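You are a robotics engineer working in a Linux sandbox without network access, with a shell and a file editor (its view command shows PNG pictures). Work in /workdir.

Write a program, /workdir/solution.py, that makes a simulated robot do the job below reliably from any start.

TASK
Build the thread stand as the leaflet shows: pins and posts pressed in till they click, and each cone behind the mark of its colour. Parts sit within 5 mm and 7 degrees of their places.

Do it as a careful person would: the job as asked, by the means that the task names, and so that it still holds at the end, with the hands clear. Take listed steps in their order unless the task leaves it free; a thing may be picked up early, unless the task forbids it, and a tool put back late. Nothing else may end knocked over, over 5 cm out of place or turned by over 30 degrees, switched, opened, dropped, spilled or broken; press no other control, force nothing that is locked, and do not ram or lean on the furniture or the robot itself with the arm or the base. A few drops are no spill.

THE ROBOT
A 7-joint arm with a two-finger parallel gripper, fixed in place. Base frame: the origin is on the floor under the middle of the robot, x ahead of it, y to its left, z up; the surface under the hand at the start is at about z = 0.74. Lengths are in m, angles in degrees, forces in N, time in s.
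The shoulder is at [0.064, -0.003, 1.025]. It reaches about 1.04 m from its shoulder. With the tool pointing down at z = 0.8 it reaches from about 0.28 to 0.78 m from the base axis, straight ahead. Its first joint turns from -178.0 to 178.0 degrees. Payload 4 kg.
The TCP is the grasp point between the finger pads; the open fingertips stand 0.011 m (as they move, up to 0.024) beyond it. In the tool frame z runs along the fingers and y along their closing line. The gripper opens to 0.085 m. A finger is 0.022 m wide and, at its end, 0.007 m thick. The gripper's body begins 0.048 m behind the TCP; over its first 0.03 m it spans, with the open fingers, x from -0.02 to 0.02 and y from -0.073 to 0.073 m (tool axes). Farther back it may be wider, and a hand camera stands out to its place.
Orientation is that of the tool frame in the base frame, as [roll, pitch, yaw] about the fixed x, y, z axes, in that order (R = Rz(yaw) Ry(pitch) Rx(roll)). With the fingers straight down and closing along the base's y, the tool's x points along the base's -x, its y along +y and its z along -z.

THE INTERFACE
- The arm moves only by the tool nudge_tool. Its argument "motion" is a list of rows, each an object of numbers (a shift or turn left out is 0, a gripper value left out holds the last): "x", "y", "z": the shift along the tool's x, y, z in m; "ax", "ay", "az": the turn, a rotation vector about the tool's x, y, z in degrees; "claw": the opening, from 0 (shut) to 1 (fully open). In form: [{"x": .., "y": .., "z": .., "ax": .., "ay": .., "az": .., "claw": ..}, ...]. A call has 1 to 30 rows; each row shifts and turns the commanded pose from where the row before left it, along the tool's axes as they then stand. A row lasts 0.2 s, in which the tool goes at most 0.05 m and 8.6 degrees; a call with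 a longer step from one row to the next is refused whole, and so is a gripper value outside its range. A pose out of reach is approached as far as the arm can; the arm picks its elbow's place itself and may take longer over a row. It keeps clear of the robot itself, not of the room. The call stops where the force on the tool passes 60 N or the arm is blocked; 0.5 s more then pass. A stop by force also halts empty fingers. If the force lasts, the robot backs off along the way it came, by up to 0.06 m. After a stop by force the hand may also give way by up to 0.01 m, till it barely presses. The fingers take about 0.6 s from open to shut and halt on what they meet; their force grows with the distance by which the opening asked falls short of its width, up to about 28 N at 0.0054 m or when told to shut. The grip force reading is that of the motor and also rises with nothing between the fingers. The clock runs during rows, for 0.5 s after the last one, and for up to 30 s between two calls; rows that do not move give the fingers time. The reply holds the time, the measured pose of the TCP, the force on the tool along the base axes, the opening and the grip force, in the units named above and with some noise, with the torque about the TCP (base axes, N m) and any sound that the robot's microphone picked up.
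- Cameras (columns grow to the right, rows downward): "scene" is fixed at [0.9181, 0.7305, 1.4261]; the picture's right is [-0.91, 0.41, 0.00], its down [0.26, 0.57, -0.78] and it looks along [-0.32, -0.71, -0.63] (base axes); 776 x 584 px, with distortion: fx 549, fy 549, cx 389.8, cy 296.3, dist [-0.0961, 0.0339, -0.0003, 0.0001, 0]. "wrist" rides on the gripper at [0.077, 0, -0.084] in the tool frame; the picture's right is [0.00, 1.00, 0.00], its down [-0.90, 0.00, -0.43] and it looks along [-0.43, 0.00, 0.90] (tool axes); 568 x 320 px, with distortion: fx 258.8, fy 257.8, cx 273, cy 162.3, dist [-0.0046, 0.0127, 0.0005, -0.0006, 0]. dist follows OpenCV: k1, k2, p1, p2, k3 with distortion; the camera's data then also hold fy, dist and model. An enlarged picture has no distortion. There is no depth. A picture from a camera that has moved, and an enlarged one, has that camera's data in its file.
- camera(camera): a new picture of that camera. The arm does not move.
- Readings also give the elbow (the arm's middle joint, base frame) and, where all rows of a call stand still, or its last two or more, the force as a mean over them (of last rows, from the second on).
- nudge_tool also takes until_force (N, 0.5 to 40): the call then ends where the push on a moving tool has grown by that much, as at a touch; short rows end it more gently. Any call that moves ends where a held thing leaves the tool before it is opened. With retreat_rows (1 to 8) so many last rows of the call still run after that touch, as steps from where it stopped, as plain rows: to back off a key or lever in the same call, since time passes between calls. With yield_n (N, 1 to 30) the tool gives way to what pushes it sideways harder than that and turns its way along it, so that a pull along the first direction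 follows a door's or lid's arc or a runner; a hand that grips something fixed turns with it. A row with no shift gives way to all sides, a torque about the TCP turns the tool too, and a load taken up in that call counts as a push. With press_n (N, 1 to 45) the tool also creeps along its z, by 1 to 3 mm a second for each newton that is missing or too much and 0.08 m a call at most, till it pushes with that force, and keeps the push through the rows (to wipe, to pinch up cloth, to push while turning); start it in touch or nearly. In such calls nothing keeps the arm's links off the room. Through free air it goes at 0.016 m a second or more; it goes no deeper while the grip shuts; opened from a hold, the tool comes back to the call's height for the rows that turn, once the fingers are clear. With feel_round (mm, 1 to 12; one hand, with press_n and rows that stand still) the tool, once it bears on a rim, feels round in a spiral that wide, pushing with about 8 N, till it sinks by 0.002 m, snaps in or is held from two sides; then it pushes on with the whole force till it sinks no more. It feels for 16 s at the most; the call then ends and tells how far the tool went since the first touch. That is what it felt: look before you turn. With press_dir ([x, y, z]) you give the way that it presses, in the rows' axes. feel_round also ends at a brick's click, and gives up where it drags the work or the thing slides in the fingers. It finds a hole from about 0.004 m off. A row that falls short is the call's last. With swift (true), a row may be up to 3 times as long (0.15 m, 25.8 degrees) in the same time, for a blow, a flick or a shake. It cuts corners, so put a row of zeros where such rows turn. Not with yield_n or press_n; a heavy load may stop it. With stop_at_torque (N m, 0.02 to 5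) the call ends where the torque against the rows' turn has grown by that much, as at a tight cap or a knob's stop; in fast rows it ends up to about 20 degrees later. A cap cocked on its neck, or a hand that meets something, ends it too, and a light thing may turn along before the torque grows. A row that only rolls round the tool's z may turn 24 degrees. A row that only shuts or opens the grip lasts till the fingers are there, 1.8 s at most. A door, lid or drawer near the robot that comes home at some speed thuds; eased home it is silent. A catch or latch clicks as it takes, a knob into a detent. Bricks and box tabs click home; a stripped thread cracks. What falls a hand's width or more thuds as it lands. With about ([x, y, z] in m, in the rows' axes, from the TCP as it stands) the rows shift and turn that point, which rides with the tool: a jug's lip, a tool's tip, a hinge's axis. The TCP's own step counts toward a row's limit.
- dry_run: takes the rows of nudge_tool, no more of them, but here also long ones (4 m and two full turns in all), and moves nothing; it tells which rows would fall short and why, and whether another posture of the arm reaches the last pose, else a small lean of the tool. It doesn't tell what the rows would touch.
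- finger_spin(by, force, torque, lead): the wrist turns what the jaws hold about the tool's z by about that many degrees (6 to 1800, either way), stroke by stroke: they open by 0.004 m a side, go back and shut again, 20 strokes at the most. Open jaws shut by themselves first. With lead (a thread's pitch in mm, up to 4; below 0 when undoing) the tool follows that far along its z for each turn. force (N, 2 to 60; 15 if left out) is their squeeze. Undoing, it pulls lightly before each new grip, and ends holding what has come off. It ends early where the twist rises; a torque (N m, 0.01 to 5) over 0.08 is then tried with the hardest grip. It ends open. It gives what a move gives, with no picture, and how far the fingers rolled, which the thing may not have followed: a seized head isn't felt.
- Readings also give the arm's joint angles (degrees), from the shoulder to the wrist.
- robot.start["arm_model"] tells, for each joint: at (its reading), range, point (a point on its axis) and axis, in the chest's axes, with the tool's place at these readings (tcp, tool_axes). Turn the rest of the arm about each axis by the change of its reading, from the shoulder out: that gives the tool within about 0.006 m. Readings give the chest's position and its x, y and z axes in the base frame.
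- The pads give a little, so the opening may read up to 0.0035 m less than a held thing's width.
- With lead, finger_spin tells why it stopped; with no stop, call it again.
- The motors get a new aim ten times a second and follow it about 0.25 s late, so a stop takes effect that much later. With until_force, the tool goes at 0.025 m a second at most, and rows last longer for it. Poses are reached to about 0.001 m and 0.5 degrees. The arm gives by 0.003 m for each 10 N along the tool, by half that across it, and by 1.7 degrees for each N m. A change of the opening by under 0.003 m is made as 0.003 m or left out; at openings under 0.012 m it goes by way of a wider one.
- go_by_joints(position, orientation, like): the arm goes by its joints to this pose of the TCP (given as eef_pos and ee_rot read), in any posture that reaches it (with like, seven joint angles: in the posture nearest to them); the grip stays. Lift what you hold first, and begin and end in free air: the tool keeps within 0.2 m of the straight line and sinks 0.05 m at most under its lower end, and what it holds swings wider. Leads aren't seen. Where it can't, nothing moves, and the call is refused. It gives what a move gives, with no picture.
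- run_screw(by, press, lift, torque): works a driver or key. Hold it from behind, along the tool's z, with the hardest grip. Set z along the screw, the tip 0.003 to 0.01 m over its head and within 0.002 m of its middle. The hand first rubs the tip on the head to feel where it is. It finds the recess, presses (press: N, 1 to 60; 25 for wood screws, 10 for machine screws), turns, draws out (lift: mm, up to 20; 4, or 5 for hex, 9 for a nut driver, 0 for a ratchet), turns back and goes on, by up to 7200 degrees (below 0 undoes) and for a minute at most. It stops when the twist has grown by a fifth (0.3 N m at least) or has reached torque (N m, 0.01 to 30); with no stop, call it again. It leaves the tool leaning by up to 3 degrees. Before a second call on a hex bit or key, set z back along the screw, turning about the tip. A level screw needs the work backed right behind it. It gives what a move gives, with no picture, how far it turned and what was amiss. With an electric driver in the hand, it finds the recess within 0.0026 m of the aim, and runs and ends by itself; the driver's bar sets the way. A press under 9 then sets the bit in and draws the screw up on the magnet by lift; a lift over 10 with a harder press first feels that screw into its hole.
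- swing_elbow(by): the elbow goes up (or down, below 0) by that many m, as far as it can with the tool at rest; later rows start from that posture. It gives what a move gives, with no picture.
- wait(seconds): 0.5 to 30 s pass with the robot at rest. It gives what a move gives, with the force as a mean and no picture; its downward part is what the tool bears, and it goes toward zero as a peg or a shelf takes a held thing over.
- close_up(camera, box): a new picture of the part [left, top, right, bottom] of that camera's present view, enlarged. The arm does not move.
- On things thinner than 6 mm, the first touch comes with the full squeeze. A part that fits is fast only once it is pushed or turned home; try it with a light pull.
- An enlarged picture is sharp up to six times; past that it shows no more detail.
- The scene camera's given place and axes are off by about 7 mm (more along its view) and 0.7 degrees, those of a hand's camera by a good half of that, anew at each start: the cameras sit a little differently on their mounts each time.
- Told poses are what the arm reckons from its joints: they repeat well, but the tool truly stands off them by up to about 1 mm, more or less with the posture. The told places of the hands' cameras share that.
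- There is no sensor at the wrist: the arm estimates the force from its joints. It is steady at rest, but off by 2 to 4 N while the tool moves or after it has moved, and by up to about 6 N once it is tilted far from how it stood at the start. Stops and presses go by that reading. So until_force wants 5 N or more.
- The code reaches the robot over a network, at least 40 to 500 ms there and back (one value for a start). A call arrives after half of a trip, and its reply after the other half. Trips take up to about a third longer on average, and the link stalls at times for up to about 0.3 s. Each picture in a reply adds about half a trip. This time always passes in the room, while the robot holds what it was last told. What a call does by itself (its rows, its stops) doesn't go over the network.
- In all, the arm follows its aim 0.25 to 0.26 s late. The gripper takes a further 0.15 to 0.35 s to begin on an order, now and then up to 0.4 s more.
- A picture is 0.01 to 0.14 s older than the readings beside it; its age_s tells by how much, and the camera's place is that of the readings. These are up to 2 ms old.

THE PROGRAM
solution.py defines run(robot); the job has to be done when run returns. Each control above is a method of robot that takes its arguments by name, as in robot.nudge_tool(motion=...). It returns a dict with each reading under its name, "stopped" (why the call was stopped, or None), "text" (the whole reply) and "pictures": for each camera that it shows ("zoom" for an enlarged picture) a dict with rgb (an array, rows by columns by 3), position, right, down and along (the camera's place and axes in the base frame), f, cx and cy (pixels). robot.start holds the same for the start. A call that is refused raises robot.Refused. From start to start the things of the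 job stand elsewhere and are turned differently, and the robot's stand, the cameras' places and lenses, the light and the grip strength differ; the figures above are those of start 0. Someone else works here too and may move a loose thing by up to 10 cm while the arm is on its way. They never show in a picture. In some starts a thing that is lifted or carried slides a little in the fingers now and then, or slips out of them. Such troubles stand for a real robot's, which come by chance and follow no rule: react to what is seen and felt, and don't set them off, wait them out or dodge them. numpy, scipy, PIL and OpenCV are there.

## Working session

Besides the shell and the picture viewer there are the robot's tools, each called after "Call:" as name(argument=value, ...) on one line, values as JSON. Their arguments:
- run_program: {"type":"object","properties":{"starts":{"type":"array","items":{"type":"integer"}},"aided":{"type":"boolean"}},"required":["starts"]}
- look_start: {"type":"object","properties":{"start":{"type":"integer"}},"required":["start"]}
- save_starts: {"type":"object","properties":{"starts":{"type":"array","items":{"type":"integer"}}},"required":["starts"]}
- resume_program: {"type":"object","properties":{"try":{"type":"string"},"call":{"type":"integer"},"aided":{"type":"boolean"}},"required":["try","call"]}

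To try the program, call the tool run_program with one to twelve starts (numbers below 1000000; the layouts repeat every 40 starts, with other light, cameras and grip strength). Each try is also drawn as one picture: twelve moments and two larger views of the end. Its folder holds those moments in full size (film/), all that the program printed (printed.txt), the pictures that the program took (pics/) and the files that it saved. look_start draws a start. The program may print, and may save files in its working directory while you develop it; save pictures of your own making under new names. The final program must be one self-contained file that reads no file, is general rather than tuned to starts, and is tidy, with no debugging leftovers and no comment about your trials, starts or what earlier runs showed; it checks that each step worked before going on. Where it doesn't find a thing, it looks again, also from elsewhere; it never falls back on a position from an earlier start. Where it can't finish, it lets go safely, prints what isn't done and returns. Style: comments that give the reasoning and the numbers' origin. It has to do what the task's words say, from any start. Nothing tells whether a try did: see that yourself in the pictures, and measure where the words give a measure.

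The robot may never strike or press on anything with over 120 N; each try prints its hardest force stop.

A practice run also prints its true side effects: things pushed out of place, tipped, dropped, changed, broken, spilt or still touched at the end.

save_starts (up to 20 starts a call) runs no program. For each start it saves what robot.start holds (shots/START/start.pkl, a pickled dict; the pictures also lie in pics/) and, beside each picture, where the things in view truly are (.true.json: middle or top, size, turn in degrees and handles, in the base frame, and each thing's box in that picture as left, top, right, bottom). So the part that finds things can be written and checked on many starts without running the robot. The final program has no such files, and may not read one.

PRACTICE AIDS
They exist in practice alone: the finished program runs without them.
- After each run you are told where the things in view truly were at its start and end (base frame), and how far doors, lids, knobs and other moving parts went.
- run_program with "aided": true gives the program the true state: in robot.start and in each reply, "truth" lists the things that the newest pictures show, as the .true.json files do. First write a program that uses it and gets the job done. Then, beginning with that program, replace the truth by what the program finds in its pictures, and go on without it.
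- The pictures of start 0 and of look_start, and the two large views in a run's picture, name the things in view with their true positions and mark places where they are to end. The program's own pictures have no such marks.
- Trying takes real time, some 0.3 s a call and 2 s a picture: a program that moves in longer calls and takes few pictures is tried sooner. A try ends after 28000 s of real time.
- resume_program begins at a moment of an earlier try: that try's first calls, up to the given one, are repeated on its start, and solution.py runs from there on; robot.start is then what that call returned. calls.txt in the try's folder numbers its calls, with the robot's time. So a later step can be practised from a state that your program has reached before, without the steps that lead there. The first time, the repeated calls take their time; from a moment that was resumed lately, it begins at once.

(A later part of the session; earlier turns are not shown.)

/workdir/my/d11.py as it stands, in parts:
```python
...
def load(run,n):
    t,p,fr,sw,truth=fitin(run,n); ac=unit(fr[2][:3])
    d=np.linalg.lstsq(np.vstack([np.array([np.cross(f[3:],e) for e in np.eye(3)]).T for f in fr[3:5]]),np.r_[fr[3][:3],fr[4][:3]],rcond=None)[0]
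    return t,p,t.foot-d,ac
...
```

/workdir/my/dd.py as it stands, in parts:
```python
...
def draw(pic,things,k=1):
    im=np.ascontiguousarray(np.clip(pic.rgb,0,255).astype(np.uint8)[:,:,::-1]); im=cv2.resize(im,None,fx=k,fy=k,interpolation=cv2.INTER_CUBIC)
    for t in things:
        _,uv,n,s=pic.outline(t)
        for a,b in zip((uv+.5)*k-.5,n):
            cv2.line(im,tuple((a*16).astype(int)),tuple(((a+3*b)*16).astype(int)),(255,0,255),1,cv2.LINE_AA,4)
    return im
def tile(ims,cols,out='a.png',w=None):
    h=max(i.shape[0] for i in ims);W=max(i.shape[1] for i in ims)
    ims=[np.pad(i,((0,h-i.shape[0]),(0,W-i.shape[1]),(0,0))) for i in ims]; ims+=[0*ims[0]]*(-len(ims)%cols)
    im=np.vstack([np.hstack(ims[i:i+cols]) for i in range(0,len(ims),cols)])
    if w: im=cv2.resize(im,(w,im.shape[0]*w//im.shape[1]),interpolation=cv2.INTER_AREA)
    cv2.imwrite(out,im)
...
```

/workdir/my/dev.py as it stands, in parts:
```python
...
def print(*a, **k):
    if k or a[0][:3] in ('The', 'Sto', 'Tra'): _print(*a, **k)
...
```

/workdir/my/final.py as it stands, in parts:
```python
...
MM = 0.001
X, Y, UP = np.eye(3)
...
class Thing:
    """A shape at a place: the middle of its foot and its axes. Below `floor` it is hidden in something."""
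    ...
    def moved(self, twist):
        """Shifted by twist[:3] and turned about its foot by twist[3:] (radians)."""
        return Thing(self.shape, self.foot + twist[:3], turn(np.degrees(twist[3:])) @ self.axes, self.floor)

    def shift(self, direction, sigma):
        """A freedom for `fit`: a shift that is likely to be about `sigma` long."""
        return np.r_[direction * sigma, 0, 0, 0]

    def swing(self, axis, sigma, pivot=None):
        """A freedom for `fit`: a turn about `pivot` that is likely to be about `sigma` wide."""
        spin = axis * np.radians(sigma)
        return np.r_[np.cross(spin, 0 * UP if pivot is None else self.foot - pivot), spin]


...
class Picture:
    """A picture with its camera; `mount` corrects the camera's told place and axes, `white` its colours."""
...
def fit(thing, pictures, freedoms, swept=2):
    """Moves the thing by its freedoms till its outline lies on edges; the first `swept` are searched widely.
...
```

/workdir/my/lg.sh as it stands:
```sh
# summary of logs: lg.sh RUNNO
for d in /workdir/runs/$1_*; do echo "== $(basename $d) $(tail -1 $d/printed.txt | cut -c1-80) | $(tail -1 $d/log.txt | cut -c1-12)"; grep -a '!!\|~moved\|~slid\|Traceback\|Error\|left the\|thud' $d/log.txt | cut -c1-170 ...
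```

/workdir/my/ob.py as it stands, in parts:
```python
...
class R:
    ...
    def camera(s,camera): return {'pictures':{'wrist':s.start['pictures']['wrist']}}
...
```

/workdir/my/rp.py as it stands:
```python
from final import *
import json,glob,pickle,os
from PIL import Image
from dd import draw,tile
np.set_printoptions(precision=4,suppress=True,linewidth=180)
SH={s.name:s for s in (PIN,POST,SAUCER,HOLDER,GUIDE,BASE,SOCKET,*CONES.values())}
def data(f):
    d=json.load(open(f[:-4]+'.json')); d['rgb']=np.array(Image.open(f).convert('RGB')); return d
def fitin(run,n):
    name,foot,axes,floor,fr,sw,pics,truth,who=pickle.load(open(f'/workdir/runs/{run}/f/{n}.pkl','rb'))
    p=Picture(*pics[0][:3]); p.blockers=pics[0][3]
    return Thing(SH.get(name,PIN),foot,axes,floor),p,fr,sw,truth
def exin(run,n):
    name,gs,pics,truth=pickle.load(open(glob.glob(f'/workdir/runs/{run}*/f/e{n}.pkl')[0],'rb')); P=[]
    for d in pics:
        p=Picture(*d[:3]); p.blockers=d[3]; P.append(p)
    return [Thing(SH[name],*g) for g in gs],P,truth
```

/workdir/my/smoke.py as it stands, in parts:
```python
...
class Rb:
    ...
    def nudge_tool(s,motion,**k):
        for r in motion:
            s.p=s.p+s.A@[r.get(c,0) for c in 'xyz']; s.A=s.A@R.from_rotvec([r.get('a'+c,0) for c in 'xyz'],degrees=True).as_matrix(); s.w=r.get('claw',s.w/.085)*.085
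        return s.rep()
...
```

Call:
run_program(starts=[212,213,214,215,216,217,218,219,220,221,222,223])

```text
start 212: the program ran to its end; ended at 289 s after 227 calls; force stops 0; side effects: none; picture: runs/024_start212/film.png
truly, at the start (base frame, m): thread stand base middle [0.75, -0.01, 0.751], turned 90.0 degrees; felted saucer middle [0.75, -0.225, 0.753], turned 90.0 degrees; cone holder middle [0.75, 0.247, 0.768], turned 90.0 degrees; red overlocker cone middle [0.66, 0.327, 0.803], turned 90.0 degrees; felted saucer middle [0.66, -0.225, 0.753], turned 90.0 degrees; cone holder middle [0.66, 0.247, 0.768], turned 90.0 degrees; yellow overlocker cone middle [0.57, 0.327, 0.803], turned 90.0 degrees; felted saucer middle [0.57, -0.225, 0.753], turned 90.0 degrees; cone holder middle [0.57, 0.247, 0.768], turned 90.0 degrees; blue overlocker cone middle [0.75, 0.327, 0.803], turned 90.0 degrees; thread guide middle [0.66, -0.365, 0.761], turned 180.0 degrees; spool pin middle [0.75, 0.187, 0.81], turned 90.0 degrees; spool pin middle [0.66, 0.187, 0.81], turned 90.0 degrees; spool pin middle [0.57, 0.187, 0.81], turned 90.0 degrees; tall post middle [0.69, -0.305, 0.864], turned 90.0 degrees; tall post middle [0.59, -0.305, 0.864], turned 90.0 degrees
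truly, at the end (base frame, m): thread stand base middle [0.689, -0.01, 0.751], turned 90.0 degrees; felted saucer middle [0.75, -0.225, 0.753], turned 90.0 degrees; cone holder middle [0.75, 0.247, 0.768], turned 90.0 degrees; red overlocker cone middle [0.66, 0.327, 0.803], turned 90.0 degrees; felted saucer middle [0.66, -0.225, 0.753], turned 90.0 degrees; cone holder middle [0.66, 0.247, 0.768], turned 90.0 degrees; yellow overlocker cone middle [0.57, 0.327, 0.803], turned 90.0 degrees; felted saucer middle [0.57, -0.225, 0.753], turned 90.0 degrees; cone holder middle [0.57, 0.247, 0.768], turned 90.0 degrees; blue overlocker cone middle [0.75, 0.327, 0.803], turned 90.0 degrees; thread guide middle [0.66, -0.365, 0.761], turned 180.0 degrees; spool pin middle [0.685, -0.01, 0.811], turned 75.0 degrees; spool pin middle [0.685, 0.068, 0.81], turned 75.0 degrees; spool pin middle [0.642, 0.205, 0.752], turned 105.0 degrees; tall post middle [0.69, -0.305, 0.864], turned 90.0 degrees; tall post middle [0.59, -0.305, 0.864], turned 90.0 degrees
Stopped, because the pin could not be put in place. Not in place: pin, saucer, saucer, saucer, holder, holder, holder, red cone, yellow cone, blue cone, post, post, guide.

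start 213: the program ran to its end; ended at 670 s after 438 calls; force stops 0; side effects: none; picture: runs/024_start213/film.png
truly, at the start (base frame, m): thread stand base middle [0.75, -0.01, 0.751], turned 90.0 degrees; felted saucer middle [0.75, -0.225, 0.753], turned 90.0 degrees; cone holder middle [0.756, 0.254, 0.768], turned 88.0 degrees; red overlocker cone middle [0.669, 0.337, 0.803], turned 88.0 degrees; felted saucer middle [0.66, -0.225, 0.753], turned 90.0 degrees; cone holder middle [0.666, 0.257, 0.768], turned 88.0 degrees; yellow overlocker cone middle [0.579, 0.34, 0.803], turned 88.0 degrees; felted saucer middle [0.57, -0.225, 0.753], turned 90.0 degrees; cone holder middle [0.576, 0.26, 0.768], turned 88.0 degrees; blue overlocker cone middle [0.758, 0.334, 0.803], turned 88.0 degrees; thread guide middle [0.66, -0.365, 0.761], turned 180.0 degrees; spool pin middle [0.754, 0.194, 0.81], turned 88.0 degrees; spool pin middle [0.664, 0.197, 0.81], turned 88.0 degrees; spool pin middle [0.574, 0.2, 0.81], turned 88.0 degrees; tall post middle [0.69, -0.305, 0.864], turned 90.0 degrees; tall post middle [0.59, -0.305, 0.864], turned 90.0 degrees
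truly, at the end (base frame, m): thread stand base middle [0.69, -0.01, 0.751], turned 90.0 degrees; felted saucer middle [0.687, 0.068, 0.767], turned 104.0 degrees; red overlocker cone middle [0.686, -0.088, 0.828], turned 58.0 degrees; felted saucer middle [0.686, -0.009, 0.767], turned 105.0 degrees; cone holder middle [0.686, -0.009, 0.793], turned 58.0 degrees; yellow overlocker cone middle [0.686, -0.009, 0.828], turned 48.0 degrees; felted saucer middle [0.686, -0.088, 0.767], turned 140.0 degrees; blue overlocker cone middle [0.686, 0.07, 0.828], turned 38.0 degrees; thread guide middle [0.686, -0.011, 0.968], turned 90.0 degrees; spool pin middle [0.686, 0.069, 0.811], turned 73.0 degrees; spool pin middle [0.686, -0.009, 0.811], turned 73.0 degrees; spool pin middle [0.686, -0.088, 0.811], turned 73.0 degrees; tall post middle [0.685, -0.145, 0.865], turned 120.0 degrees; tall post middle [0.687, 0.125, 0.865], turned 120.0 degrees; thread stand leaflet middle [0.391, -0.022, 0.873], turned 92.0 degrees
The thread stand is built.

start 214: the program ran to its end; ended at 688 s after 453 calls; force stops 0; side effects: none; picture: runs/024_start214/film.png
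truly, at the start (base frame, m): thread stand base middle [0.75, -0.01, 0.751], turned 90.0 degrees; felted saucer middle [0.75, -0.225, 0.753], turned 90.0 degrees; cone holder middle [0.756, 0.254, 0.768], turned 90.0 degrees; red overlocker cone middle [0.666, 0.334, 0.803], turned 90.0 degrees; felted saucer middle [0.66, -0.225, 0.753], turned 90.0 degrees; cone holder middle [0.666, 0.254, 0.768], turned 90.0 degrees; yellow overlocker cone middle [0.576, 0.334, 0.803], turned 90.0 degrees; felted saucer middle [0.57, -0.225, 0.753], turned 90.0 degrees; cone holder middle [0.576, 0.254, 0.768], turned 90.0 degrees; blue overlocker cone middle [0.756, 0.334, 0.803], turned 90.0 degrees; thread guide middle [0.66, -0.365, 0.761], turned 180.0 degrees; spool pin middle [0.756, 0.194, 0.81], turned 90.0 degrees; spool pin middle [0.666, 0.194, 0.81], turned 90.0 degrees; spool pin middle [0.576, 0.194, 0.81], turned 90.0 degrees; tall post middle [0.69, -0.305, 0.864], turned 90.0 degrees; tall post middle [0.59, -0.305, 0.864], turned 90.0 degrees
truly, at the end (base frame, m): thread stand base middle [0.689, -0.01, 0.751], turned 90.0 degrees; felted saucer middle [0.684, 0.067, 0.767], turned 105.0 degrees; red overlocker cone middle [0.685, -0.087, 0.828], turned 60.0 degrees; felted saucer middle [0.685, -0.011, 0.767], turned 105.0 degrees; cone holder middle [0.686, -0.011, 0.793], turned 60.0 degrees; yellow overlocker cone middle [0.686, -0.011, 0.828], turned 50.0 degrees; felted saucer middle [0.685, -0.088, 0.767], turned 140.0 degrees; cone holder middle [0.686, 0.067, 0.793], turned 60.0 degrees; blue overlocker cone middle [0.686, 0.067, 0.828], turned 41.0 degrees; thread guide middle [0.685, -0.011, 0.968], turned 90.0 degrees; spool pin middle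 [0.685, 0.067, 0.811], turned 75.0 degrees; spool pin middle [0.685, -0.01, 0.811], turned 75.0 degrees; spool pin middle [0.685, -0.088, 0.811], turned 75.0 degrees; tall post middle [0.684, -0.145, 0.865], turned 120.0 degrees; tall post middle [0.685, 0.125, 0.865], turned 120.0 degrees; thread stand leaflet middle [0.395, -0.009, 0.873], turned 90.0 degrees
The thread stand is built.

start 215: the program ran to its end; ended at 619 s after 415 calls; force stops 0; side effects: none; picture: runs/024_start215/film.png
truly, at the start (base frame, m): thread stand base middle [0.777, -0.007, 0.751], turned 94.0 degrees; felted saucer middle [0.75, -0.225, 0.753], turned 90.0 degrees; cone holder middle [0.75, 0.247, 0.768], turned 90.0 degrees; red overlocker cone middle [0.66, 0.327, 0.803], turned 90.0 degrees; felted saucer middle [0.66, -0.225, 0.753], turned 90.0 degrees; cone holder middle [0.66, 0.247, 0.768], turned 90.0 degrees; yellow overlocker cone middle [0.57, 0.327, 0.803], turned 90.0 degrees; felted saucer middle [0.57, -0.225, 0.753], turned 90.0 degrees; cone holder middle [0.57, 0.247, 0.768], turned 90.0 degrees; blue overlocker cone middle [0.75, 0.327, 0.803], turned 90.0 degrees; thread guide middle [0.66, -0.365, 0.761], turned 180.0 degrees; spool pin middle [0.75, 0.187, 0.81], turned 90.0 degrees; spool pin middle [0.66, 0.187, 0.81], turned 90.0 degrees; spool pin middle [0.57, 0.187, 0.81], turned 90.0 degrees; tall post middle [0.69, -0.305, 0.864], turned 90.0 degrees; tall post middle [0.59, -0.305, 0.864], turned 90.0 degrees
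truly, at the end (base frame, m): thread stand base middle [0.689, -0.008, 0.751], turned 90.0 degrees; felted saucer middle [0.686, 0.07, 0.767], turned 105.0 degrees; red overlocker cone middle [0.686, -0.086, 0.828], turned 60.0 degrees; felted saucer middle [0.685, -0.008, 0.767], turned 105.0 degrees; cone holder middle [0.686, -0.008, 0.793], turned 60.0 degrees; yellow overlocker cone middle [0.686, -0.008, 0.828], turned 49.0 degrees; felted saucer middle [0.686, -0.086, 0.767], turned 140.0 degrees; blue overlocker cone middle [0.685, 0.07, 0.828], turned 50.0 degrees; thread guide middle [0.685, -0.008, 0.968], turned 90.0 degrees; spool pin middle [0.685, -0.008, 0.811], turned 75.0 degrees; spool pin middle [0.685, 0.07, 0.811], turned 75.0 degrees; spool pin middle [0.686, -0.086, 0.811], turned 75.0 degrees; tall post middle [0.685, -0.143, 0.865], turned 120.0 degrees; tall post middle [0.685, 0.127, 0.865], turned 120.0 degrees; thread stand leaflet middle [0.385, 0.006, 0.873], turned 89.0 degrees
The thread stand is built.

start 216: the program ran to its end; ended at 739 s after 433 calls; force stops 0; side effects: none; picture: runs/024_start216/film.png
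truly, at the start (base frame, m): thread stand base middle [0.75, -0.01, 0.751], turned 90.0 degrees; felted saucer middle [0.75, -0.225, 0.753], turned 90.0 degrees; cone holder middle [0.75, 0.247, 0.768], turned 90.0 degrees; red overlocker cone middle [0.66, 0.327, 0.803], turned 90.0 degrees; felted saucer middle [0.66, -0.225, 0.753], turned 90.0 degrees; cone holder middle [0.66, 0.247, 0.768], turned 90.0 degrees; yellow overlocker cone middle [0.57, 0.327, 0.803], turned 90.0 degrees; felted saucer middle [0.57, -0.225, 0.753], turned 90.0 degrees; cone holder middle [0.57, 0.247, 0.768], turned 90.0 degrees; blue overlocker cone middle [0.75, 0.327, 0.803], turned 90.0 degrees; thread guide middle [0.66, -0.365, 0.761], turned 180.0 degrees; spool pin middle [0.75, 0.187, 0.81], turned 90.0 degrees; spool pin middle [0.66, 0.187, 0.81], turned 90.0 degrees; spool pin middle [0.57, 0.187, 0.81], turned 90.0 degrees; tall post middle [0.69, -0.305, 0.864], turned 90.0 degrees; tall post middle [0.59, -0.305, 0.864], turned 90.0 degrees
truly, at the end (base frame, m): thread stand base middle [0.689, -0.01, 0.751], turned 90.0 degrees; felted saucer middle [0.686, 0.068, 0.767], turned 105.0 degrees; red overlocker cone middle [0.685, -0.089, 0.828], turned 60.0 degrees; felted saucer middle [0.686, -0.01, 0.767], turned 105.0 degrees; cone holder middle [0.684, -0.011, 0.793], turned 61.0 degrees; yellow overlocker cone middle [0.684, -0.011, 0.828], turned 50.0 degrees; felted saucer middle [0.686, -0.088, 0.767], turned 140.0 degrees; blue overlocker cone middle [0.685, 0.067, 0.828], turned 38.0 degrees; thread guide middle [0.685, -0.011, 0.968], turned 90.0 degrees; spool pin middle [0.685, -0.011, 0.811], turned 75.0 degrees; spool pin middle [0.685,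 0.068, 0.811], turned 75.0 degrees; spool pin middle [0.685, -0.088, 0.811], turned 75.0 degrees; tall post middle [0.684, -0.145, 0.865], turned 120.0 degrees; tall post middle [0.686, 0.125, 0.865], turned 120.0 degrees; thread stand leaflet middle [0.391, -0.017, 0.873], turned 89.0 degrees
The thread stand is built.

start 217: the program ran to its end; ended at 769 s after 416 calls; force stops 0; side effects: none; picture: runs/024_start217/film.png
truly, at the start (base frame, m): thread stand base middle [0.75, -0.01, 0.751], turned 90.0 degrees; felted saucer middle [0.75, -0.225, 0.753], turned 90.0 degrees; cone holder middle [0.75, 0.247, 0.768], turned 90.0 degrees; red overlocker cone middle [0.66, 0.327, 0.803], turned 90.0 degrees; felted saucer middle [0.66, -0.225, 0.753], turned 90.0 degrees; cone holder middle [0.66, 0.247, 0.768], turned 90.0 degrees; yellow overlocker cone middle [0.57, 0.327, 0.803], turned 90.0 degrees; felted saucer middle [0.57, -0.225, 0.753], turned 90.0 degrees; cone holder middle [0.57, 0.247, 0.768], turned 90.0 degrees; blue overlocker cone middle [0.75, 0.327, 0.803], turned 90.0 degrees; thread guide middle [0.66, -0.365, 0.761], turned 180.0 degrees; spool pin middle [0.75, 0.187, 0.81], turned 90.0 degrees; spool pin middle [0.66, 0.187, 0.81], turned 90.0 degrees; spool pin middle [0.57, 0.187, 0.81], turned 90.0 degrees; tall post middle [0.69, -0.305, 0.864], turned 90.0 degrees; tall post middle [0.59, -0.305, 0.864], turned 90.0 degrees
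truly, at the end (base frame, m): thread stand base middle [0.689, -0.019, 0.751], turned 90.0 degrees; felted saucer middle [0.686, 0.058, 0.767], turned 105.0 degrees; red overlocker cone middle [0.686, -0.098, 0.828], turned 60.0 degrees; felted saucer middle [0.685, -0.097, 0.767], turned 140.0 degrees; cone holder middle [0.686, -0.019, 0.793], turned 58.0 degrees; yellow overlocker cone middle [0.685, -0.019, 0.828], turned 50.0 degrees; felted saucer middle [0.685, -0.018, 0.767], turned 120.0 degrees; blue overlocker cone middle [0.686, 0.059, 0.828], turned 50.0 degrees; thread guide middle [0.685, -0.019, 0.968], turned 90.0 degrees; spool pin middle [0.686, -0.019, 0.811], turned 75.0 degrees; spool pin middle [0.685, 0.059, 0.811], turned 75.0 degrees; spool pin middle [0.686, -0.098, 0.811], turned 75.0 degrees; tall post middle [0.685, -0.154, 0.865], turned 125.0 degrees; tall post middle [0.685, 0.116, 0.865], turned 120.0 degrees; thread stand leaflet middle [0.391, 0.058, 0.873], turned 89.0 degrees
The thread stand is built.

start 218: the program ran to its end; ended at 688 s after 415 calls; force stops 0; side effects: none; picture: runs/024_start218/film.png
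truly, at the start (base frame, m): thread stand base middle [0.75, -0.01, 0.751], turned 90.0 degrees; felted saucer middle [0.75, -0.225, 0.753], turned 90.0 degrees; cone holder middle [0.75, 0.247, 0.768], turned 90.0 degrees; red overlocker cone middle [0.66, 0.327, 0.803], turned 90.0 degrees; felted saucer middle [0.66, -0.225, 0.753], turned 90.0 degrees; cone holder middle [0.66, 0.247, 0.768], turned 90.0 degrees; yellow overlocker cone middle [0.57, 0.327, 0.803], turned 90.0 degrees; felted saucer middle [0.57, -0.225, 0.753], turned 90.0 degrees; cone holder middle [0.57, 0.247, 0.768], turned 90.0 degrees; blue overlocker cone middle [0.75, 0.327, 0.803], turned 90.0 degrees; thread guide middle [0.66, -0.365, 0.761], turned 180.0 degrees; spool pin middle [0.75, 0.187, 0.81], turned 90.0 degrees; spool pin middle [0.66, 0.187, 0.81], turned 90.0 degrees; spool pin middle [0.57, 0.187, 0.81], turned 90.0 degrees; tall post middle [0.69, -0.305, 0.864], turned 90.0 degrees; tall post middle [0.59, -0.305, 0.864], turned 90.0 degrees
truly, at the end (base frame, m): thread stand base middle [0.689, -0.01, 0.751], turned 90.0 degrees; felted saucer middle [0.686, 0.068, 0.767], turned 105.0 degrees; red overlocker cone middle [0.685, -0.088, 0.828], turned 60.0 degrees; felted saucer middle [0.686, -0.011, 0.767], turned 105.0 degrees; cone holder middle [0.685, -0.009, 0.793], turned 61.0 degrees; yellow overlocker cone middle [0.685, -0.009, 0.828], turned 50.0 degrees; felted saucer middle [0.686, -0.088, 0.767], turned 140.0 degrees; blue overlocker cone middle [0.686, 0.067, 0.828], turned 40.0 degrees; thread guide middle [0.685, -0.011, 0.968], turned 90.0 degrees; spool pin middle [0.685, -0.01, 0.811], turned 75.0 degrees; spool pin middle [0.685,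 0.068, 0.811], turned 75.0 degrees; spool pin middle [0.686, -0.088, 0.811], turned 75.0 degrees; tall post middle [0.685, -0.145, 0.865], turned 120.0 degrees; tall post middle [0.685, 0.125, 0.865], turned 120.0 degrees; thread stand leaflet middle [0.393, 0.009, 0.873], turned 90.0 degrees
The thread stand is built.

start 219: the program ran to its end; ended at 582 s after 404 calls; force stops 1, the hardest at 93 N; side effects: none; picture: runs/024_start219/film.png
truly, at the start (base frame, m): thread stand base middle [0.75, -0.01, 0.751], turned 90.0 degrees; felted saucer middle [0.75, -0.225, 0.753], turned 90.0 degrees; cone holder middle [0.75, 0.247, 0.768], turned 90.0 degrees; red overlocker cone middle [0.66, 0.327, 0.803], turned 90.0 degrees; felted saucer middle [0.66, -0.225, 0.753], turned 90.0 degrees; cone holder middle [0.66, 0.247, 0.768], turned 90.0 degrees; yellow overlocker cone middle [0.57, 0.327, 0.803], turned 90.0 degrees; felted saucer middle [0.57, -0.225, 0.753], turned 90.0 degrees; cone holder middle [0.57, 0.247, 0.768], turned 90.0 degrees; blue overlocker cone middle [0.75, 0.327, 0.803], turned 90.0 degrees; thread guide middle [0.66, -0.365, 0.761], turned 180.0 degrees; spool pin middle [0.75, 0.187, 0.81], turned 90.0 degrees; spool pin middle [0.66, 0.187, 0.81], turned 90.0 degrees; spool pin middle [0.57, 0.187, 0.81], turned 90.0 degrees; tall post middle [0.69, -0.305, 0.864], turned 90.0 degrees; tall post middle [0.59, -0.305, 0.864], turned 90.0 degrees
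truly, at the end (base frame, m): thread stand base middle [0.685, -0.009, 0.751], turned 90.0 degrees; felted saucer middle [0.681, 0.068, 0.767], turned 119.0 degrees; red overlocker cone middle [0.68, -0.087, 0.828], turned 60.0 degrees; felted saucer middle [0.681, -0.009, 0.767], turned 105.0 degrees; cone holder middle [0.68, -0.01, 0.793], turned 59.0 degrees; yellow overlocker cone middle [0.68, -0.01, 0.828], turned 50.0 degrees; felted saucer middle [0.681, -0.088, 0.767], turned 140.0 degrees; blue overlocker cone middle [0.681, 0.068, 0.828], turned 40.0 degrees; thread guide middle [0.681, -0.01, 0.968], turned 90.0 degrees; spool pin middle [0.681, 0.068, 0.813], turned 72.0 degrees; spool pin middle [0.681, -0.01, 0.811], turned 75.0 degrees; spool pin middle [0.681, -0.087, 0.811], turned 75.0 degrees; tall post middle [0.68, -0.144, 0.865], turned 120.0 degrees; tall post middle [0.681, 0.126, 0.865], turned 120.0 degrees; thread stand leaflet middle [0.393, 0.002, 0.873], turned 91.0 degrees
The thread stand is built.

start 220: the program ran to its end; ended at 682 s after 455 calls; force stops 0; side effects: none; picture: runs/024_start220/film.png
truly, at the start (base frame, m): thread stand base middle [0.75, -0.01, 0.751], turned 90.0 degrees; felted saucer middle [0.75, -0.225, 0.753], turned 90.0 degrees; cone holder middle [0.755, 0.251, 0.768], turned 87.0 degrees; red overlocker cone middle [0.668, 0.335, 0.803], turned 87.0 degrees; felted saucer middle [0.66, -0.225, 0.753], turned 90.0 degrees; cone holder middle [0.665, 0.255, 0.768], turned 87.0 degrees; yellow overlocker cone middle [0.578, 0.338, 0.803], turned 87.0 degrees; felted saucer middle [0.57, -0.225, 0.753], turned 90.0 degrees; cone holder middle [0.575, 0.259,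 0.768], turned 87.0 degrees; blue overlocker cone middle [0.758, 0.331, 0.803], turned 87.0 degrees; thread guide middle [0.66, -0.365, 0.761], turned 180.0 degrees; spool pin middle [0.752, 0.191, 0.81], turned 87.0 degrees; spool pin middle [0.662, 0.195, 0.81], turned 87.0 degrees; spool pin middle [0.572, 0.199, 0.81], turned 87.0 degrees; tall post middle [0.69, -0.305, 0.864], turned 90.0 degrees; tall post middle [0.59, -0.305, 0.864], turned 90.0 degrees
truly, at the end (base frame, m): thread stand base middle [0.688, -0.01, 0.751], turned 90.0 degrees; felted saucer middle [0.685, 0.067, 0.767], turned 104.0 degrees; red overlocker cone middle [0.684, -0.089, 0.828], turned 57.0 degrees; felted saucer middle [0.685, -0.01, 0.767], turned 105.0 degrees; cone holder middle [0.684, -0.011, 0.793], turned 57.0 degrees; yellow overlocker cone middle [0.684, -0.011, 0.828], turned 48.0 degrees; felted saucer middle [0.684, -0.089, 0.767], turned 140.0 degrees; blue overlocker cone middle [0.684, 0.069, 0.828], turned 37.0 degrees; thread guide middle [0.685, -0.01, 0.968], turned 90.0 degrees; spool pin middle [0.685, -0.011, 0.811], turned 73.0 degrees; spool pin middle [0.684, -0.088, 0.811], turned 73.0 degrees; spool pin middle [0.685, 0.068, 0.811], turned 72.0 degrees; tall post middle [0.684, -0.145, 0.865], turned 120.0 degrees; tall post middle [0.685, 0.125, 0.865], turned 120.0 degrees; thread stand leaflet middle [0.395, -0.035, 0.873], turned 89.0 degrees
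The thread stand is built.

start 221: the program ran to its end; ended at 783 s after 416 calls; force stops 0; side effects: none; picture: runs/024_start221/film.png
truly, at the start (base frame, m): thread stand base middle [0.75, -0.01, 0.751], turned 90.0 degrees; felted saucer middle [0.75, -0.225, 0.753], turned 90.0 degrees; cone holder middle [0.75, 0.247, 0.768], turned 90.0 degrees; red overlocker cone middle [0.66, 0.327, 0.803], turned 90.0 degrees; felted saucer middle [0.66, -0.225, 0.753], turned 90.0 degrees; cone holder middle [0.66, 0.247, 0.768], turned 90.0 degrees; yellow overlocker cone middle [0.57, 0.327, 0.803], turned 90.0 degrees; felted saucer middle [0.57, -0.225, 0.753], turned 90.0 degrees; cone holder middle [0.57, 0.247, 0.768], turned 90.0 degrees; blue overlocker cone middle [0.75, 0.327, 0.803], turned 90.0 degrees; thread guide middle [0.66, -0.365, 0.761], turned 180.0 degrees; spool pin middle [0.75, 0.187, 0.81], turned 90.0 degrees; spool pin middle [0.66, 0.187, 0.81], turned 90.0 degrees; spool pin middle [0.57, 0.187, 0.81], turned 90.0 degrees; tall post middle [0.69, -0.305, 0.864], turned 90.0 degrees; tall post middle [0.59, -0.305, 0.864], turned 90.0 degrees
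truly, at the end (base frame, m): thread stand base middle [0.689, -0.01, 0.751], turned 90.0 degrees; felted saucer middle [0.686, 0.068, 0.767], turned 105.0 degrees; red overlocker cone middle [0.685, -0.088, 0.828], turned 60.0 degrees; felted saucer middle [0.685, -0.01, 0.767], turned 105.0 degrees; cone holder middle [0.686, -0.011, 0.793], turned 61.0 degrees; yellow overlocker cone middle [0.685, -0.011, 0.828], turned 49.0 degrees; felted saucer middle [0.685, -0.088, 0.767], turned 140.0 degrees; blue overlocker cone middle [0.684, 0.068, 0.828], turned 50.0 degrees; thread guide middle [0.685, -0.01, 0.968], turned 90.0 degrees; spool pin middle [0.685, -0.011, 0.811], turned 75.0 degrees; spool pin middle [0.685, 0.068, 0.811], turned 75.0 degrees; spool pin middle [0.685, -0.088, 0.811], turned 75.0 degrees; tall post middle [0.684, -0.145, 0.865], turned 120.0 degrees; tall post middle [0.685, 0.125, 0.865], turned 120.0 degrees; thread stand leaflet middle [0.392, 0.008, 0.873], turned 90.0 degrees
The thread stand is built.

start 222: the program ran to its end; ended at 699 s after 411 calls; force stops 0; side effects: none; picture: runs/024_start222/film.png
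truly, at the start (base frame, m): thread stand base middle [0.75, -0.01, 0.751], turned 90.0 degrees; felted saucer middle [0.75, -0.225, 0.753], turned 90.0 degrees; cone holder middle [0.75, 0.247, 0.768], turned 90.0 degrees; red overlocker cone middle [0.66, 0.327, 0.803], turned 90.0 degrees; felted saucer middle [0.66, -0.225, 0.753], turned 90.0 degrees; cone holder middle [0.66, 0.247, 0.768], turned 90.0 degrees; yellow overlocker cone middle [0.57, 0.327, 0.803], turned 90.0 degrees; felted saucer middle [0.57, -0.225, 0.753], turned 90.0 degrees; cone holder middle [0.57, 0.247, 0.768], turned 90.0 degrees; blue overlocker cone middle [0.75, 0.327, 0.803], turned 90.0 degrees; thread guide middle [0.66, -0.365, 0.761], turned 180.0 degrees; spool pin middle [0.75, 0.187, 0.81], turned 90.0 degrees; spool pin middle [0.66, 0.187, 0.81], turned 90.0 degrees; spool pin middle [0.57, 0.187, 0.81], turned 90.0 degrees; tall post middle [0.69, -0.305, 0.864], turned 90.0 degrees; tall post middle [0.59, -0.305, 0.864], turned 90.0 degrees
truly, at the end (base frame, m): thread stand base middle [0.685, -0.011, 0.751], turned 90.0 degrees; felted saucer middle [0.682, 0.067, 0.767], turned 106.0 degrees; red overlocker cone middle [0.682, -0.089, 0.828], turned 60.0 degrees; felted saucer middle [0.681, -0.01, 0.767], turned 105.0 degrees; cone holder middle [0.682, -0.011, 0.793], turned 61.0 degrees; yellow overlocker cone middle [0.682, -0.011, 0.828], turned 50.0 degrees; felted saucer middle [0.682, -0.088, 0.767], turned 140.0 degrees; blue overlocker cone middle [0.681, 0.067, 0.828], turned 50.0 degrees; thread guide middle [0.681, -0.011, 0.968], turned 90.0 degrees; spool pin middle [0.682, -0.01, 0.811], turned 75.0 degrees; spool pin middle [0.682,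 0.067, 0.811], turned 75.0 degrees; spool pin middle [0.682, -0.089, 0.811], turned 75.0 degrees; tall post middle [0.681, -0.146, 0.865], turned 120.0 degrees; tall post middle [0.681, 0.124, 0.865], turned 120.0 degrees; thread stand leaflet middle [0.396, 0.013, 0.873], turned 90.0 degrees
The thread stand is built.

start 223: the program ran to its end; ended at 620 s after 421 calls; force stops 0; side effects: none; picture: runs/024_start223/film.png
truly, at the start (base frame, m): thread stand base middle [0.75, -0.01, 0.751], turned 90.0 degrees; felted saucer middle [0.75, -0.225, 0.753], turned 90.0 degrees; cone holder middle [0.75, 0.247, 0.768], turned 90.0 degrees; red overlocker cone middle [0.66, 0.327, 0.803], turned 90.0 degrees; felted saucer middle [0.66, -0.225, 0.753], turned 90.0 degrees; cone holder middle [0.66, 0.247, 0.768], turned 90.0 degrees; yellow overlocker cone middle [0.57, 0.327, 0.803], turned 90.0 degrees; felted saucer middle [0.57, -0.225, 0.753], turned 90.0 degrees; cone holder middle [0.57, 0.247, 0.768], turned 90.0 degrees; blue overlocker cone middle [0.75, 0.327, 0.803], turned 90.0 degrees; thread guide middle [0.66, -0.365, 0.761], turned 180.0 degrees; spool pin middle [0.75, 0.187, 0.81], turned 90.0 degrees; spool pin middle [0.66, 0.187, 0.81], turned 90.0 degrees; spool pin middle [0.57, 0.187, 0.81], turned 90.0 degrees; tall post middle [0.69, -0.305, 0.864], turned 90.0 degrees; tall post middle [0.59, -0.305, 0.864], turned 90.0 degrees
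truly, at the end (base frame, m): thread stand base middle [0.689, -0.01, 0.751], turned 90.0 degrees; felted saucer middle [0.686, 0.068, 0.767], turned 105.0 degrees; red overlocker cone middle [0.684, -0.088, 0.828], turned 60.0 degrees; felted saucer middle [0.685, -0.01, 0.767], turned 105.0 degrees; cone holder middle [0.684, -0.01, 0.793], turned 60.0 degrees; yellow overlocker cone middle [0.684, -0.011, 0.828], turned 50.0 degrees; felted saucer middle [0.686, -0.088, 0.767], turned 140.0 degrees; blue overlocker cone middle [0.687, 0.068, 0.828], turned 50.0 degrees; thread guide middle [0.685, -0.01, 0.968], turned 90.0 degrees; spool pin middle [0.685, -0.01, 0.811], turned 75.0 degrees; spool pin middle [0.686, 0.069, 0.811], turned 75.0 degrees; spool pin middle [0.685, -0.088, 0.811], turned 75.0 degrees; tall post middle [0.685, -0.145, 0.865], turned 120.0 degrees; tall post middle [0.685, 0.125, 0.865], turned 120.0 degrees; thread stand leaflet middle [0.394, -0.014, 0.873], turned 90.0 degrees
The thread stand is built.
```

```bash
cd /workdir/my; sh lg.sh 024 8 | cut -c1-130
```

```text
== 024_start212 Stopped, because the pin could not be put in place. Not in place: pin, saucer, s |   284 c224  
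  165 c115  h46 held pin q 0.77 [ -0.    0.2 -19.1] twist 0.1 ~slid 
  173 c122  h47 held pin q 0.47 [ -5.3  -0.2 -25.2] twist 0.0 ~slid 
  175 c123 !! insert it does not click [ 0.6833 -0.0883  0.8866] [-29.6, 47.3, -38.6, 77.7, 34.4, 50.6, -14.8]
  189 c136 !! insert it does not click [ 0.6798 -0.0885  0.8881] [-30.2, 45.9, -38.2, 80.4, 34.5, 47.6, -15.3]
  199 c146 !! insert it does not click [ 0.6792 -0.089   0.8881] [-30.2, 45.8, -38.0, 80.5, 34.2, 47.5, -15.1]
  217 c163 !! insert it does not click [ 0.6793 -0.0894  0.8882] [-30.3, 45.6, -37.8, 80.9, 34.0, 46.9, -15.1]
  230 c176 !! insert it does not click [ 0.6789 -0.0894  0.8882] [-30.3, 45.4, -37.5, 81.4, 34.0, 46.3, -15.1]
  245 c189 !! insert it does not click [ 0.6791 -0.0887  0.8882] [-29.5, 45.5, -37.0, 80.6, 33.7, 47.3, -15.0]
== 024_start213 The thread stand is built. |   667 c437 i
  305 c203 !! take it is no longer where it was [0.571  0.2577 0.8386] [9.9, 37.9, -22.8, 110.1, 72.2, 11.9, -63.6]
== 024_start214 The thread stand is built. |   686 c452 i
  404 c275    . stopped in row 5: the held thing left the tool; the commanded pose is now the measured one  [0.6629, 0.333, 0.9633
  404 c275 !! insert it slipped out of the fingers [0.6629 0.333  0.9633] [5.7, 47.1, -47.9, 70.5, 45.3, 53.3, -26.7]
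  548 c359  h106 held blue cone q 0.96 [-2.  -0.9 -4.7] twist 0.6 ~slid 
  670 c442  h128 held guide q 0.87 [ 2.2 -0.2 -2.8] twist 0.1 ~slid 
== 024_start215 The thread stand is built. |   617 c414 i
== 024_start216 The thread stand is built. |   736 c432 i
  551 c327  h100 held blue cone q 0.95 [-2.4  0.5 -2.6] twist 0.5 ~slid 
  677 c402    . stopped in row 5: the held thing left the tool; the commanded pose is now the measured one  [0.6551, -0.366, 0.933
  677 c402 !! insert it slipped out of the fingers [ 0.6551 -0.366   0.9332] [-49.9, 56.0, -41.9, 50.0, 28.8, 69.4, 20.1]
== 024_start217 The thread stand is built. |   766 c415 i
  699 c380  h121 held post q 0.77 [  0.1   0.5 -16.2] twist 0.2 ~slid 
== 024_start218 The thread stand is built. |   685 c414 i
== 024_start219 The thread stand is built. |   580 c403 i
== 024_start220 The thread stand is built. |   680 c454 i
   83 c51 !! take it is no longer where it was [0.5733 0.1972 0.9079] [0.1, 33.4, -35.7, 99.6, 42.3, 39.2, -43.2]
== 024_start221 The thread stand is built. |   780 c415 i
== 024_start222 The thread stand is built. |   696 c410 i
== 024_start223 The thread stand is built. |   618 c420 i
```

```bash
cd /workdir/my; f=../runs/024_start212/log.txt; L=$(grep -a -n 'c115  h46' $f | cut -d: -f1); sed -n "$((L-3)),\$p" $f | grep -av 'check_base\|find_hole' | cut -c1-125 | head -22;  tail -8 $f | cut -c1-140; echo; f=../runs/024_start219/log.txt; grep -a -B8 -A8 'stopped\|force' $f | grep -av 'check_base' | cut -c1-200 | head -30; grep -a -A12 'c51 !!' ../runs/024_start220/log.txt | cut -c1-130 | grep -a 'survey\|look_for'; grep -a -B4 'c51 !!' ../runs/024_start220/log.txt | cut -c1-130
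```

```text
  160 c109 take True yaw 15 t0 15 w 0.0076 [-3.6, 37.8, -38.3, 97.1, 38.9, 42.3, -37.7] cpu 0.7
  165 c115  h46 held pin q 0.77 [ -0.    0.2 -19.1] twist 0.1 ~slid 
  173 c121    . touch  [0.6846, -0.0883, 0.8866] F [1.0, -0.1, 1.4] w 0.0076
  173 c122  h47 held pin q 0.47 [ -5.3  -0.2 -25.2] twist 0.0 ~slid 
  175 c123 !! insert it does not click [ 0.6833 -0.0883  0.8866] [-29.6, 47.3, -38.6, 77.7, 34.4, 50.6, -14.8]
  178 c129  h50 held pin q 0.70 [-0.3  0.  -1.4] twist 1.3  
  189 c136 !! insert it does not click [ 0.6798 -0.0885  0.8881] [-30.2, 45.9, -38.2, 80.4, 34.5, 47.6, -15.3]
  192 c142  h53 held pin q 0.64 [-0.1 -0.5 -0. ] twist 0.0  
  199 c146 !! insert it does not click [ 0.6792 -0.089   0.8881] [-30.2, 45.8, -38.0, 80.5, 34.2, 47.5, -15.1]
  202 c152  h56 held pin q 0.63 [0.3 0.1 0.1] twist 0.1  
  212 c158    . touch  [0.6806, -0.0895, 0.8963] F [0.8, 0.3, -0.3] w 0.0076
  217 c163 !! insert it does not click [ 0.6793 -0.0894  0.8882] [-30.3, 45.6, -37.8, 80.9, 34.0, 46.9, -15.1]
  220 c169  h59 held pin q 0.64 [-0.1  0.  -0.1] twist 0.0  
  230 c176 !! insert it does not click [ 0.6789 -0.0894  0.8882] [-30.3, 45.4, -37.5, 81.4, 34.0, 46.3, -15.1]
  234 c182  h62 held pin q 0.65 [0.1 0.1 0.1] twist 0.1  
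  244 c188    . touch  [0.6791, -0.0887, 0.8882] F [-0.5, -1.0, 1.3] w 0.0076
  245 c189 !! insert it does not click [ 0.6791 -0.0887  0.8882] [-29.5, 45.5, -37.0, 80.6, 33.7, 47.3, -15.0]
  248 c195  h65 held pin q 0.63 [ 0.1  0.  -0. ] twist 0.0  
  258 c201    . touch  [0.6793, -0.0893, 0.8876] F [0.1, -0.7, 0.5] w 0.0076
  259 c202 !! insert it does not click [ 0.6788 -0.0896  0.8876] [-29.6, 45.4, -36.7, 80.6, 33.1, 47.1, -14.8]
  262 c208  h68 held pin q 0.60 [-0.1  0.2 -0. ] twist 0.3  
  272 c214    . touch  [0.6801, -0.0887, 0.896] F [1.0, -1.7, -0.5] w 0.0076
  259 c202 !! insert it does not click [ 0.6788 -0.0896  0.8876] [-29.6, 45.4, -36.7, 80.6, 33.1, 47.1, -14.8]
  262 c206  f66 check_base base q 0.93 [ 0.6884 -0.0107  0.74  ] d [-0.1  0.2  0. ] lean 0.0 
  262 c207  f67 find_hole hole q 1.00 [ 0.6841 -0.0889  0.7626] d [-0.3 -0.2  0.6] lean 0.0 
  262 c208  h68 held pin q 0.60 [-0.1  0.2 -0. ] twist 0.3  
  272 c214    . touch  [0.6801, -0.0887, 0.896] F [1.0, -1.7, -0.5] w 0.0076
  277 c219 !! insert it does not click [ 0.6788 -0.0886  0.8881] [-29.4, 45.2, -36.3, 80.8, 32.8, 46.8, -14.2]
  278 c220 !! install the pin could not be put in place [ 0.6777 -0.0886  0.9291] [-29.8, 42.7, -37.9, 77.2, 30.1, 52.8, -11.8]
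  284 c224    . touch  [0.572, 0.1874, 0.9016] F [-1.0, -0.7, 2.0] w 0.0076

  180 c135  f47 measure_loose saucer q 1.00 [ 0.7508 -0.2242  0.7479] d [-0.3  0.2 -0.1] lean 0.0 
  181 c137  f48 measure_loose saucer q 0.99 [ 0.751  -0.2242  0.748 ] d [ 0.2 -0.   0.1] lean 0.0 
  188 c140 take True yaw -15 t0 30 w 0.0521 [-30.1, 54.2, -21.1, 79.0, 38.7, 22.2, -25.9] cpu 0.4
  194 c145  f50 sight pin q 0.86 [0.6816 0.069  0.748 ] d [-0.2 -0.1 -0. ] lean 0.1 
  194 c146  h51 held saucer q 0.96 [-0.3 -0.9  0.1] twist 0.0  
  206 c152    . touch  [0.6773, 0.0682, 0.7867] F [1.2, -1.1, 2.7] w 0.0521
  206 c152 insert 0.078 yaw -0  cpu 0.8
  208 c153    . stopped in row 1: the force on the tool passed its limit at 93 N (the readings are from af  [0.6778, 0.0687, 0.7871] F [-2.4, -0.4, 0.3] w 0.054
  212 c156  f52 is_seated saucer q 0.86 [0.6815 0.069  0.762 ] d [-0.2 -0.2 -0. ] lean 0.0 
  212 c156 install saucer 0.078 [-10.4, 36.0, -29.6, 91.0, 37.6, 36.5, -37.2] cpu 1.5
  216 c159  f53 measure_loose saucer q 1.00 [ 0.6611 -0.2243  0.7476] d [-0.   0.1 -0.4] lean 0.0 
  218 c161  f54 measure_loose saucer q 1.00 [ 0.6609 -0.2244  0.7479] d [-0.2 -0.2  0.3] lean 0.0 
  225 c164 take True yaw -15 t0 30 w 0.0521 [-31.5, 45.4, -14.5, 98.1, 38.5, 9.8, -27.3] cpu 0.4
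  229 c168  f56 sight pin q 0.84 [ 0.6817 -0.0086  0.748 ] d [ 0.3  0.1 -0. ] lean 0.2 
  229 c169  h57 held saucer q 0.89 [-0.4 -0.4 -0.2] twist 0.0  
   88 c61 survey (0.55, 0.28) gui(660,-366) sau(751,-225) sau(659,-225) sau(569,-225) soc(689,-306) pos(689,-306) soc(590,-306) po
   78 c49 survey (0.55, 0.28) gui(660,-366) sau(751,-225) sau(659,-225) sau(569,-225) soc(689,-306) pos(689,-306) soc(590,-306) po
   78 c49 look_for pin [0.5779 0.1974 0.8102] cpu 1.0
   83 c51  f27 measure_loose socket q 0.35 [0.5849 0.1956 0.748 ] d [ 0.8 -1.4  0. ] lean 0.0 
   83 c51  f28 measure_rod pin q 0.54 [0.5831 0.1962 0.748 ] d [10.3  9.4 -0.9] lean 7.0 
   83 c51 !! take it is no longer where it was [0.5733 0.1972 0.9079] [0.1, 33.4, -35.7, 99.6, 42.3, 39.2, -43.2]
```

```bash
cd /workdir/my; cat >> rp.py <<'EOF'
def hin(run,n):
    name,foot,axes,pads,ac,pic,truth=pickle.load(open(glob.glob(f'/workdir/runs/{run}*/f/h{n}.pkl')[0],'rb'))
    p=Picture(*pic[:3]); p.blockers=pic[3]; return Thing(SH[name],foot,axes),p,pads,ac
EOF
cat > t4.py <<'EOF'
from rp import *
t,p,pads,ac=hin('024_start212',47); ah=np.cross(ac,UP); ims=[cv2.imread('../runs/024_start212/f/%d.jpg'%n) for n in (46,47,50)]
for dz in range(0,-30,-3):
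    g=t.moved(t.shift(UP,dz*MM)); s,q=fit(g,[p],[g.shift(UP,.0007),g.shift(ah,.0007),g.shift(ac,.0005),g.swing(ac,.7,pads)],3); print(dz,'%.2f'%q,((s.foot-t.foot)*1e3).round(1),end='|')
    if dz==-12: ims.append(draw(p,[s]))
tile(ims,2)
EOF
python t4.py; echo; f=../runs/024_start219/log.txt; grep -a 'snap\|is_seated pin\|sight pin\|touch' $f | head -14 | cut -c1-120; grep -a 'examine_socket\|measure_rod' ../runs/024_start220/log.txt | head -24 | grep -a 'socket' | cut -c1-120
```

```text
0 0.31 [ 2.   0.3 -0.2]|-3 0.30 [ 1.4  0.5 -3. ]|-6 0.29 [ 1.1  0.4 -6. ]|-9 0.35 [ 0.1 -0.3 -9. ]|-12 0.34 [  0.6  -0.3 -12.1]|-15 0.37 [ -1.   -0.2 -14.9]|-18 0.42 [ -0.5  -0.2 -18.3]|-21 0.41 [ -1.   -0.2 -20.9]|-24 0.39 [ -1.5  -0.2 -23.6]|-27 0.39 [ -2.1  -0.2 -26.9]|
   96 c62    . touch  [0.6821, 0.0686, 0.8543] F [-0.2, 0.9, 0.1] w 0.0077
  101 c67    .  ['heard: snap'] [0.6822, 0.0686, 0.849] F [-0.1, 1.3, 10.0] w 0.0077
  106 c72  f30 is_seated pin q 0.87 [0.6818 0.0691 0.7484] d [-0.1 -0.4  0.4] lean 0.1 
  131 c92    . touch  [0.6821, -0.0094, 0.8531] F [0.7, 0.7, -0.6] w 0.0077
  135 c96    .  ['heard: snap'] [0.6822, -0.0095, 0.8498] F [-0.8, 0.9, 7.6] w 0.0077
  140 c101  f38 is_seated pin q 0.86 [ 0.6817 -0.0091  0.7485] d [ 0.1 -0.3  0.5] lean 0.1 
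  165 c121    . touch  [0.6823, -0.0874, 0.8549] F [0.8, 0.0, -0.4] w 0.0077
  170 c126    .  ['heard: snap'] [0.6827, -0.0875, 0.8493] F [-1.7, 0.0, 11.1] w 0.0077
  176 c132  f46 is_seated pin q 0.84 [ 0.6816 -0.087   0.7481] d [ 0.5 -0.   0.1] lean 0.3 
  194 c145  f50 sight pin q 0.86 [0.6816 0.069  0.748 ] d [-0.2 -0.1 -0. ] lean 0.1 
  206 c152    . touch  [0.6773, 0.0682, 0.7867] F [1.2, -1.1, 2.7] w 0.0521
  229 c168  f56 sight pin q 0.84 [ 0.6817 -0.0086  0.748 ] d [ 0.3  0.1 -0. ] lean 0.2 
  241 c175    . touch  [0.6761, -0.0078, 0.786] F [-1.4, -1.8, 1.2] w 0.0521
  260 c189  f62 sight pin q 0.86 [ 0.681  -0.0865  0.748 ] d [ 0.7  0.3 -0. ] lean 0.4 
   35 c18  f5 examine_socket socket q 0.83 [ 0.6894 -0.3059  0.748 ] d [ 1.7 -1.1  0. ] lean 0.0 
   35 c19  f8 examine_socket socket q 0.67 [ 0.5896 -0.3061  0.748 ] d [-2.1  0.2  0. ] lean 0.0 
   35 c20  f11 examine_socket socket q 0.36 [ 0.5362 -0.2426  0.748 ] d [3.  3.8 0. ] lean 0.0 
   44 c23  f12 examine_socket socket q 0.69 [0.7509 0.1908 0.748 ] d [-1.4 -4.   0. ] lean 0.0 
   44 c24  f15 examine_socket socket q 0.35 [0.5792 0.1971 0.748 ] d [-5.2 -2.2  0. ] lean 0.0 
   44 c25  f16 examine_socket socket q 0.78 [0.6613 0.1945 0.748 ] d [-2.5 -6.4  0. ] lean 0.0 
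   44 c26  f19 examine_socket socket q 0.36 [0.5998 0.2578 0.748 ] d [-7.1 -3.   0. ] lean 0.0 
   44 c27  f20 examine_socket socket q 0.43 [0.6944 0.3194 0.748 ] d [-5.4  3.1  0. ] lean 0.0 
   44 c28  f21 examine_socket socket q 0.25 [0.693  0.2555 0.748 ] d [-0.8  0.7  0. ] lean 0.0 
   78 c49  f24 examine_socket socket q 0.45 [0.583  0.1971 0.748 ] d [-0.7 -0.8  0. ] lean 0.0 
   88 c56  f29 examine_socket socket q 0.37 [0.6815 0.1958 0.748 ] d [-4.8  1.6  0. ] lean 0.0 
   88 c57  f30 examine_socket socket q 0.29 [0.6035 0.2565 0.748 ] d [-7.7 -3.7  0. ] lean 0.0 
   88 c58  f31 examine_socket socket q 0.12 [0.6079 0.1954 0.748 ] d [-0.3 -0.3  0. ] lean 0.0 
```

View /workdir/my/a.png

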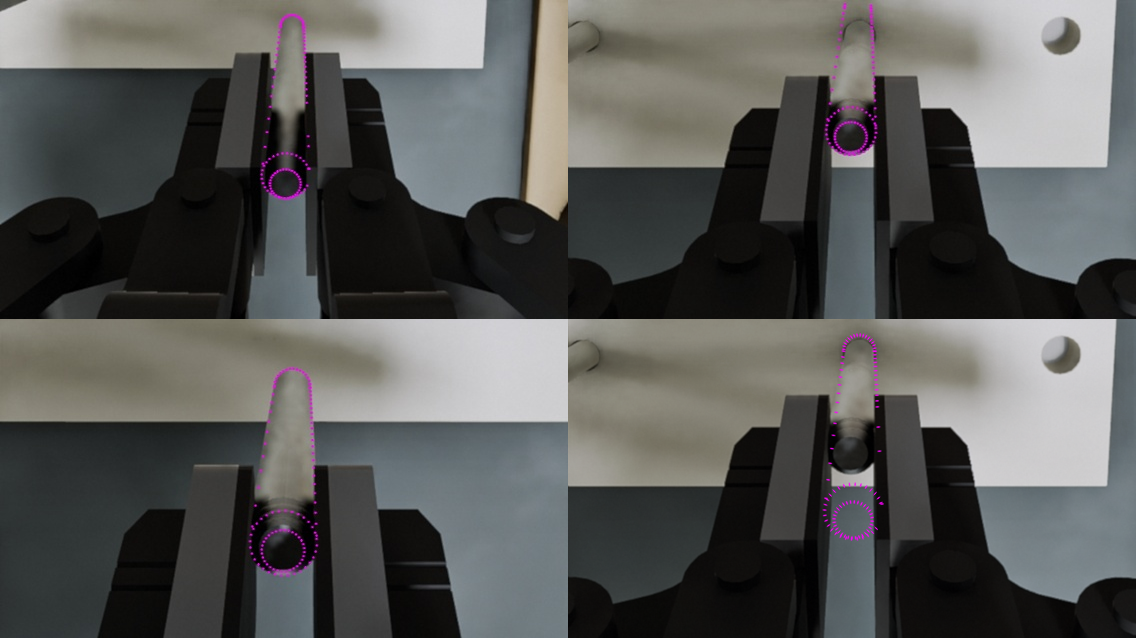

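```bash
cd /workdir/my; sed -n 150,156p ../runs/024_start219/calls.txt | cut -c1-250; cat > ../solution.py <<'EOF'
def show(o, tag):
    print(tag, o.get('eef_pos'), o.get('contact_force'), o.get('ft_torque'), o.get('width'), (o.get('stopped') or '')[:70], [l for l in o['text'].split('\n') if l.startswith('heard')])
    for t in o.get('truth', []):
        if abs(t['centre'][1] - .068) < .02 and abs(t['centre'][0] - .68) < .02: print('   ', t['name'], t['centre'], t['tilt'], t['yaw'], t['foot_top_z'])
def run(robot):
    show(robot.start, 'start'); show(robot.camera(camera='wrist'), 'cam')
    show(robot.wait(seconds=1), 'wait')
    show(robot.nudge_tool(motion=[{'claw': 0.8}]), 'open'); show(robot.camera(camera='wrist'), 'cam')
EOF
```

```text
150 199.2 s nudge_tool
151 200.2 s nudge_tool
152 206.4 s nudge_tool
153 207.5 s nudge_tool
154 210.2 s nudge_tool
155 211.7 s nudge_tool
156 211.8 s close_up
```

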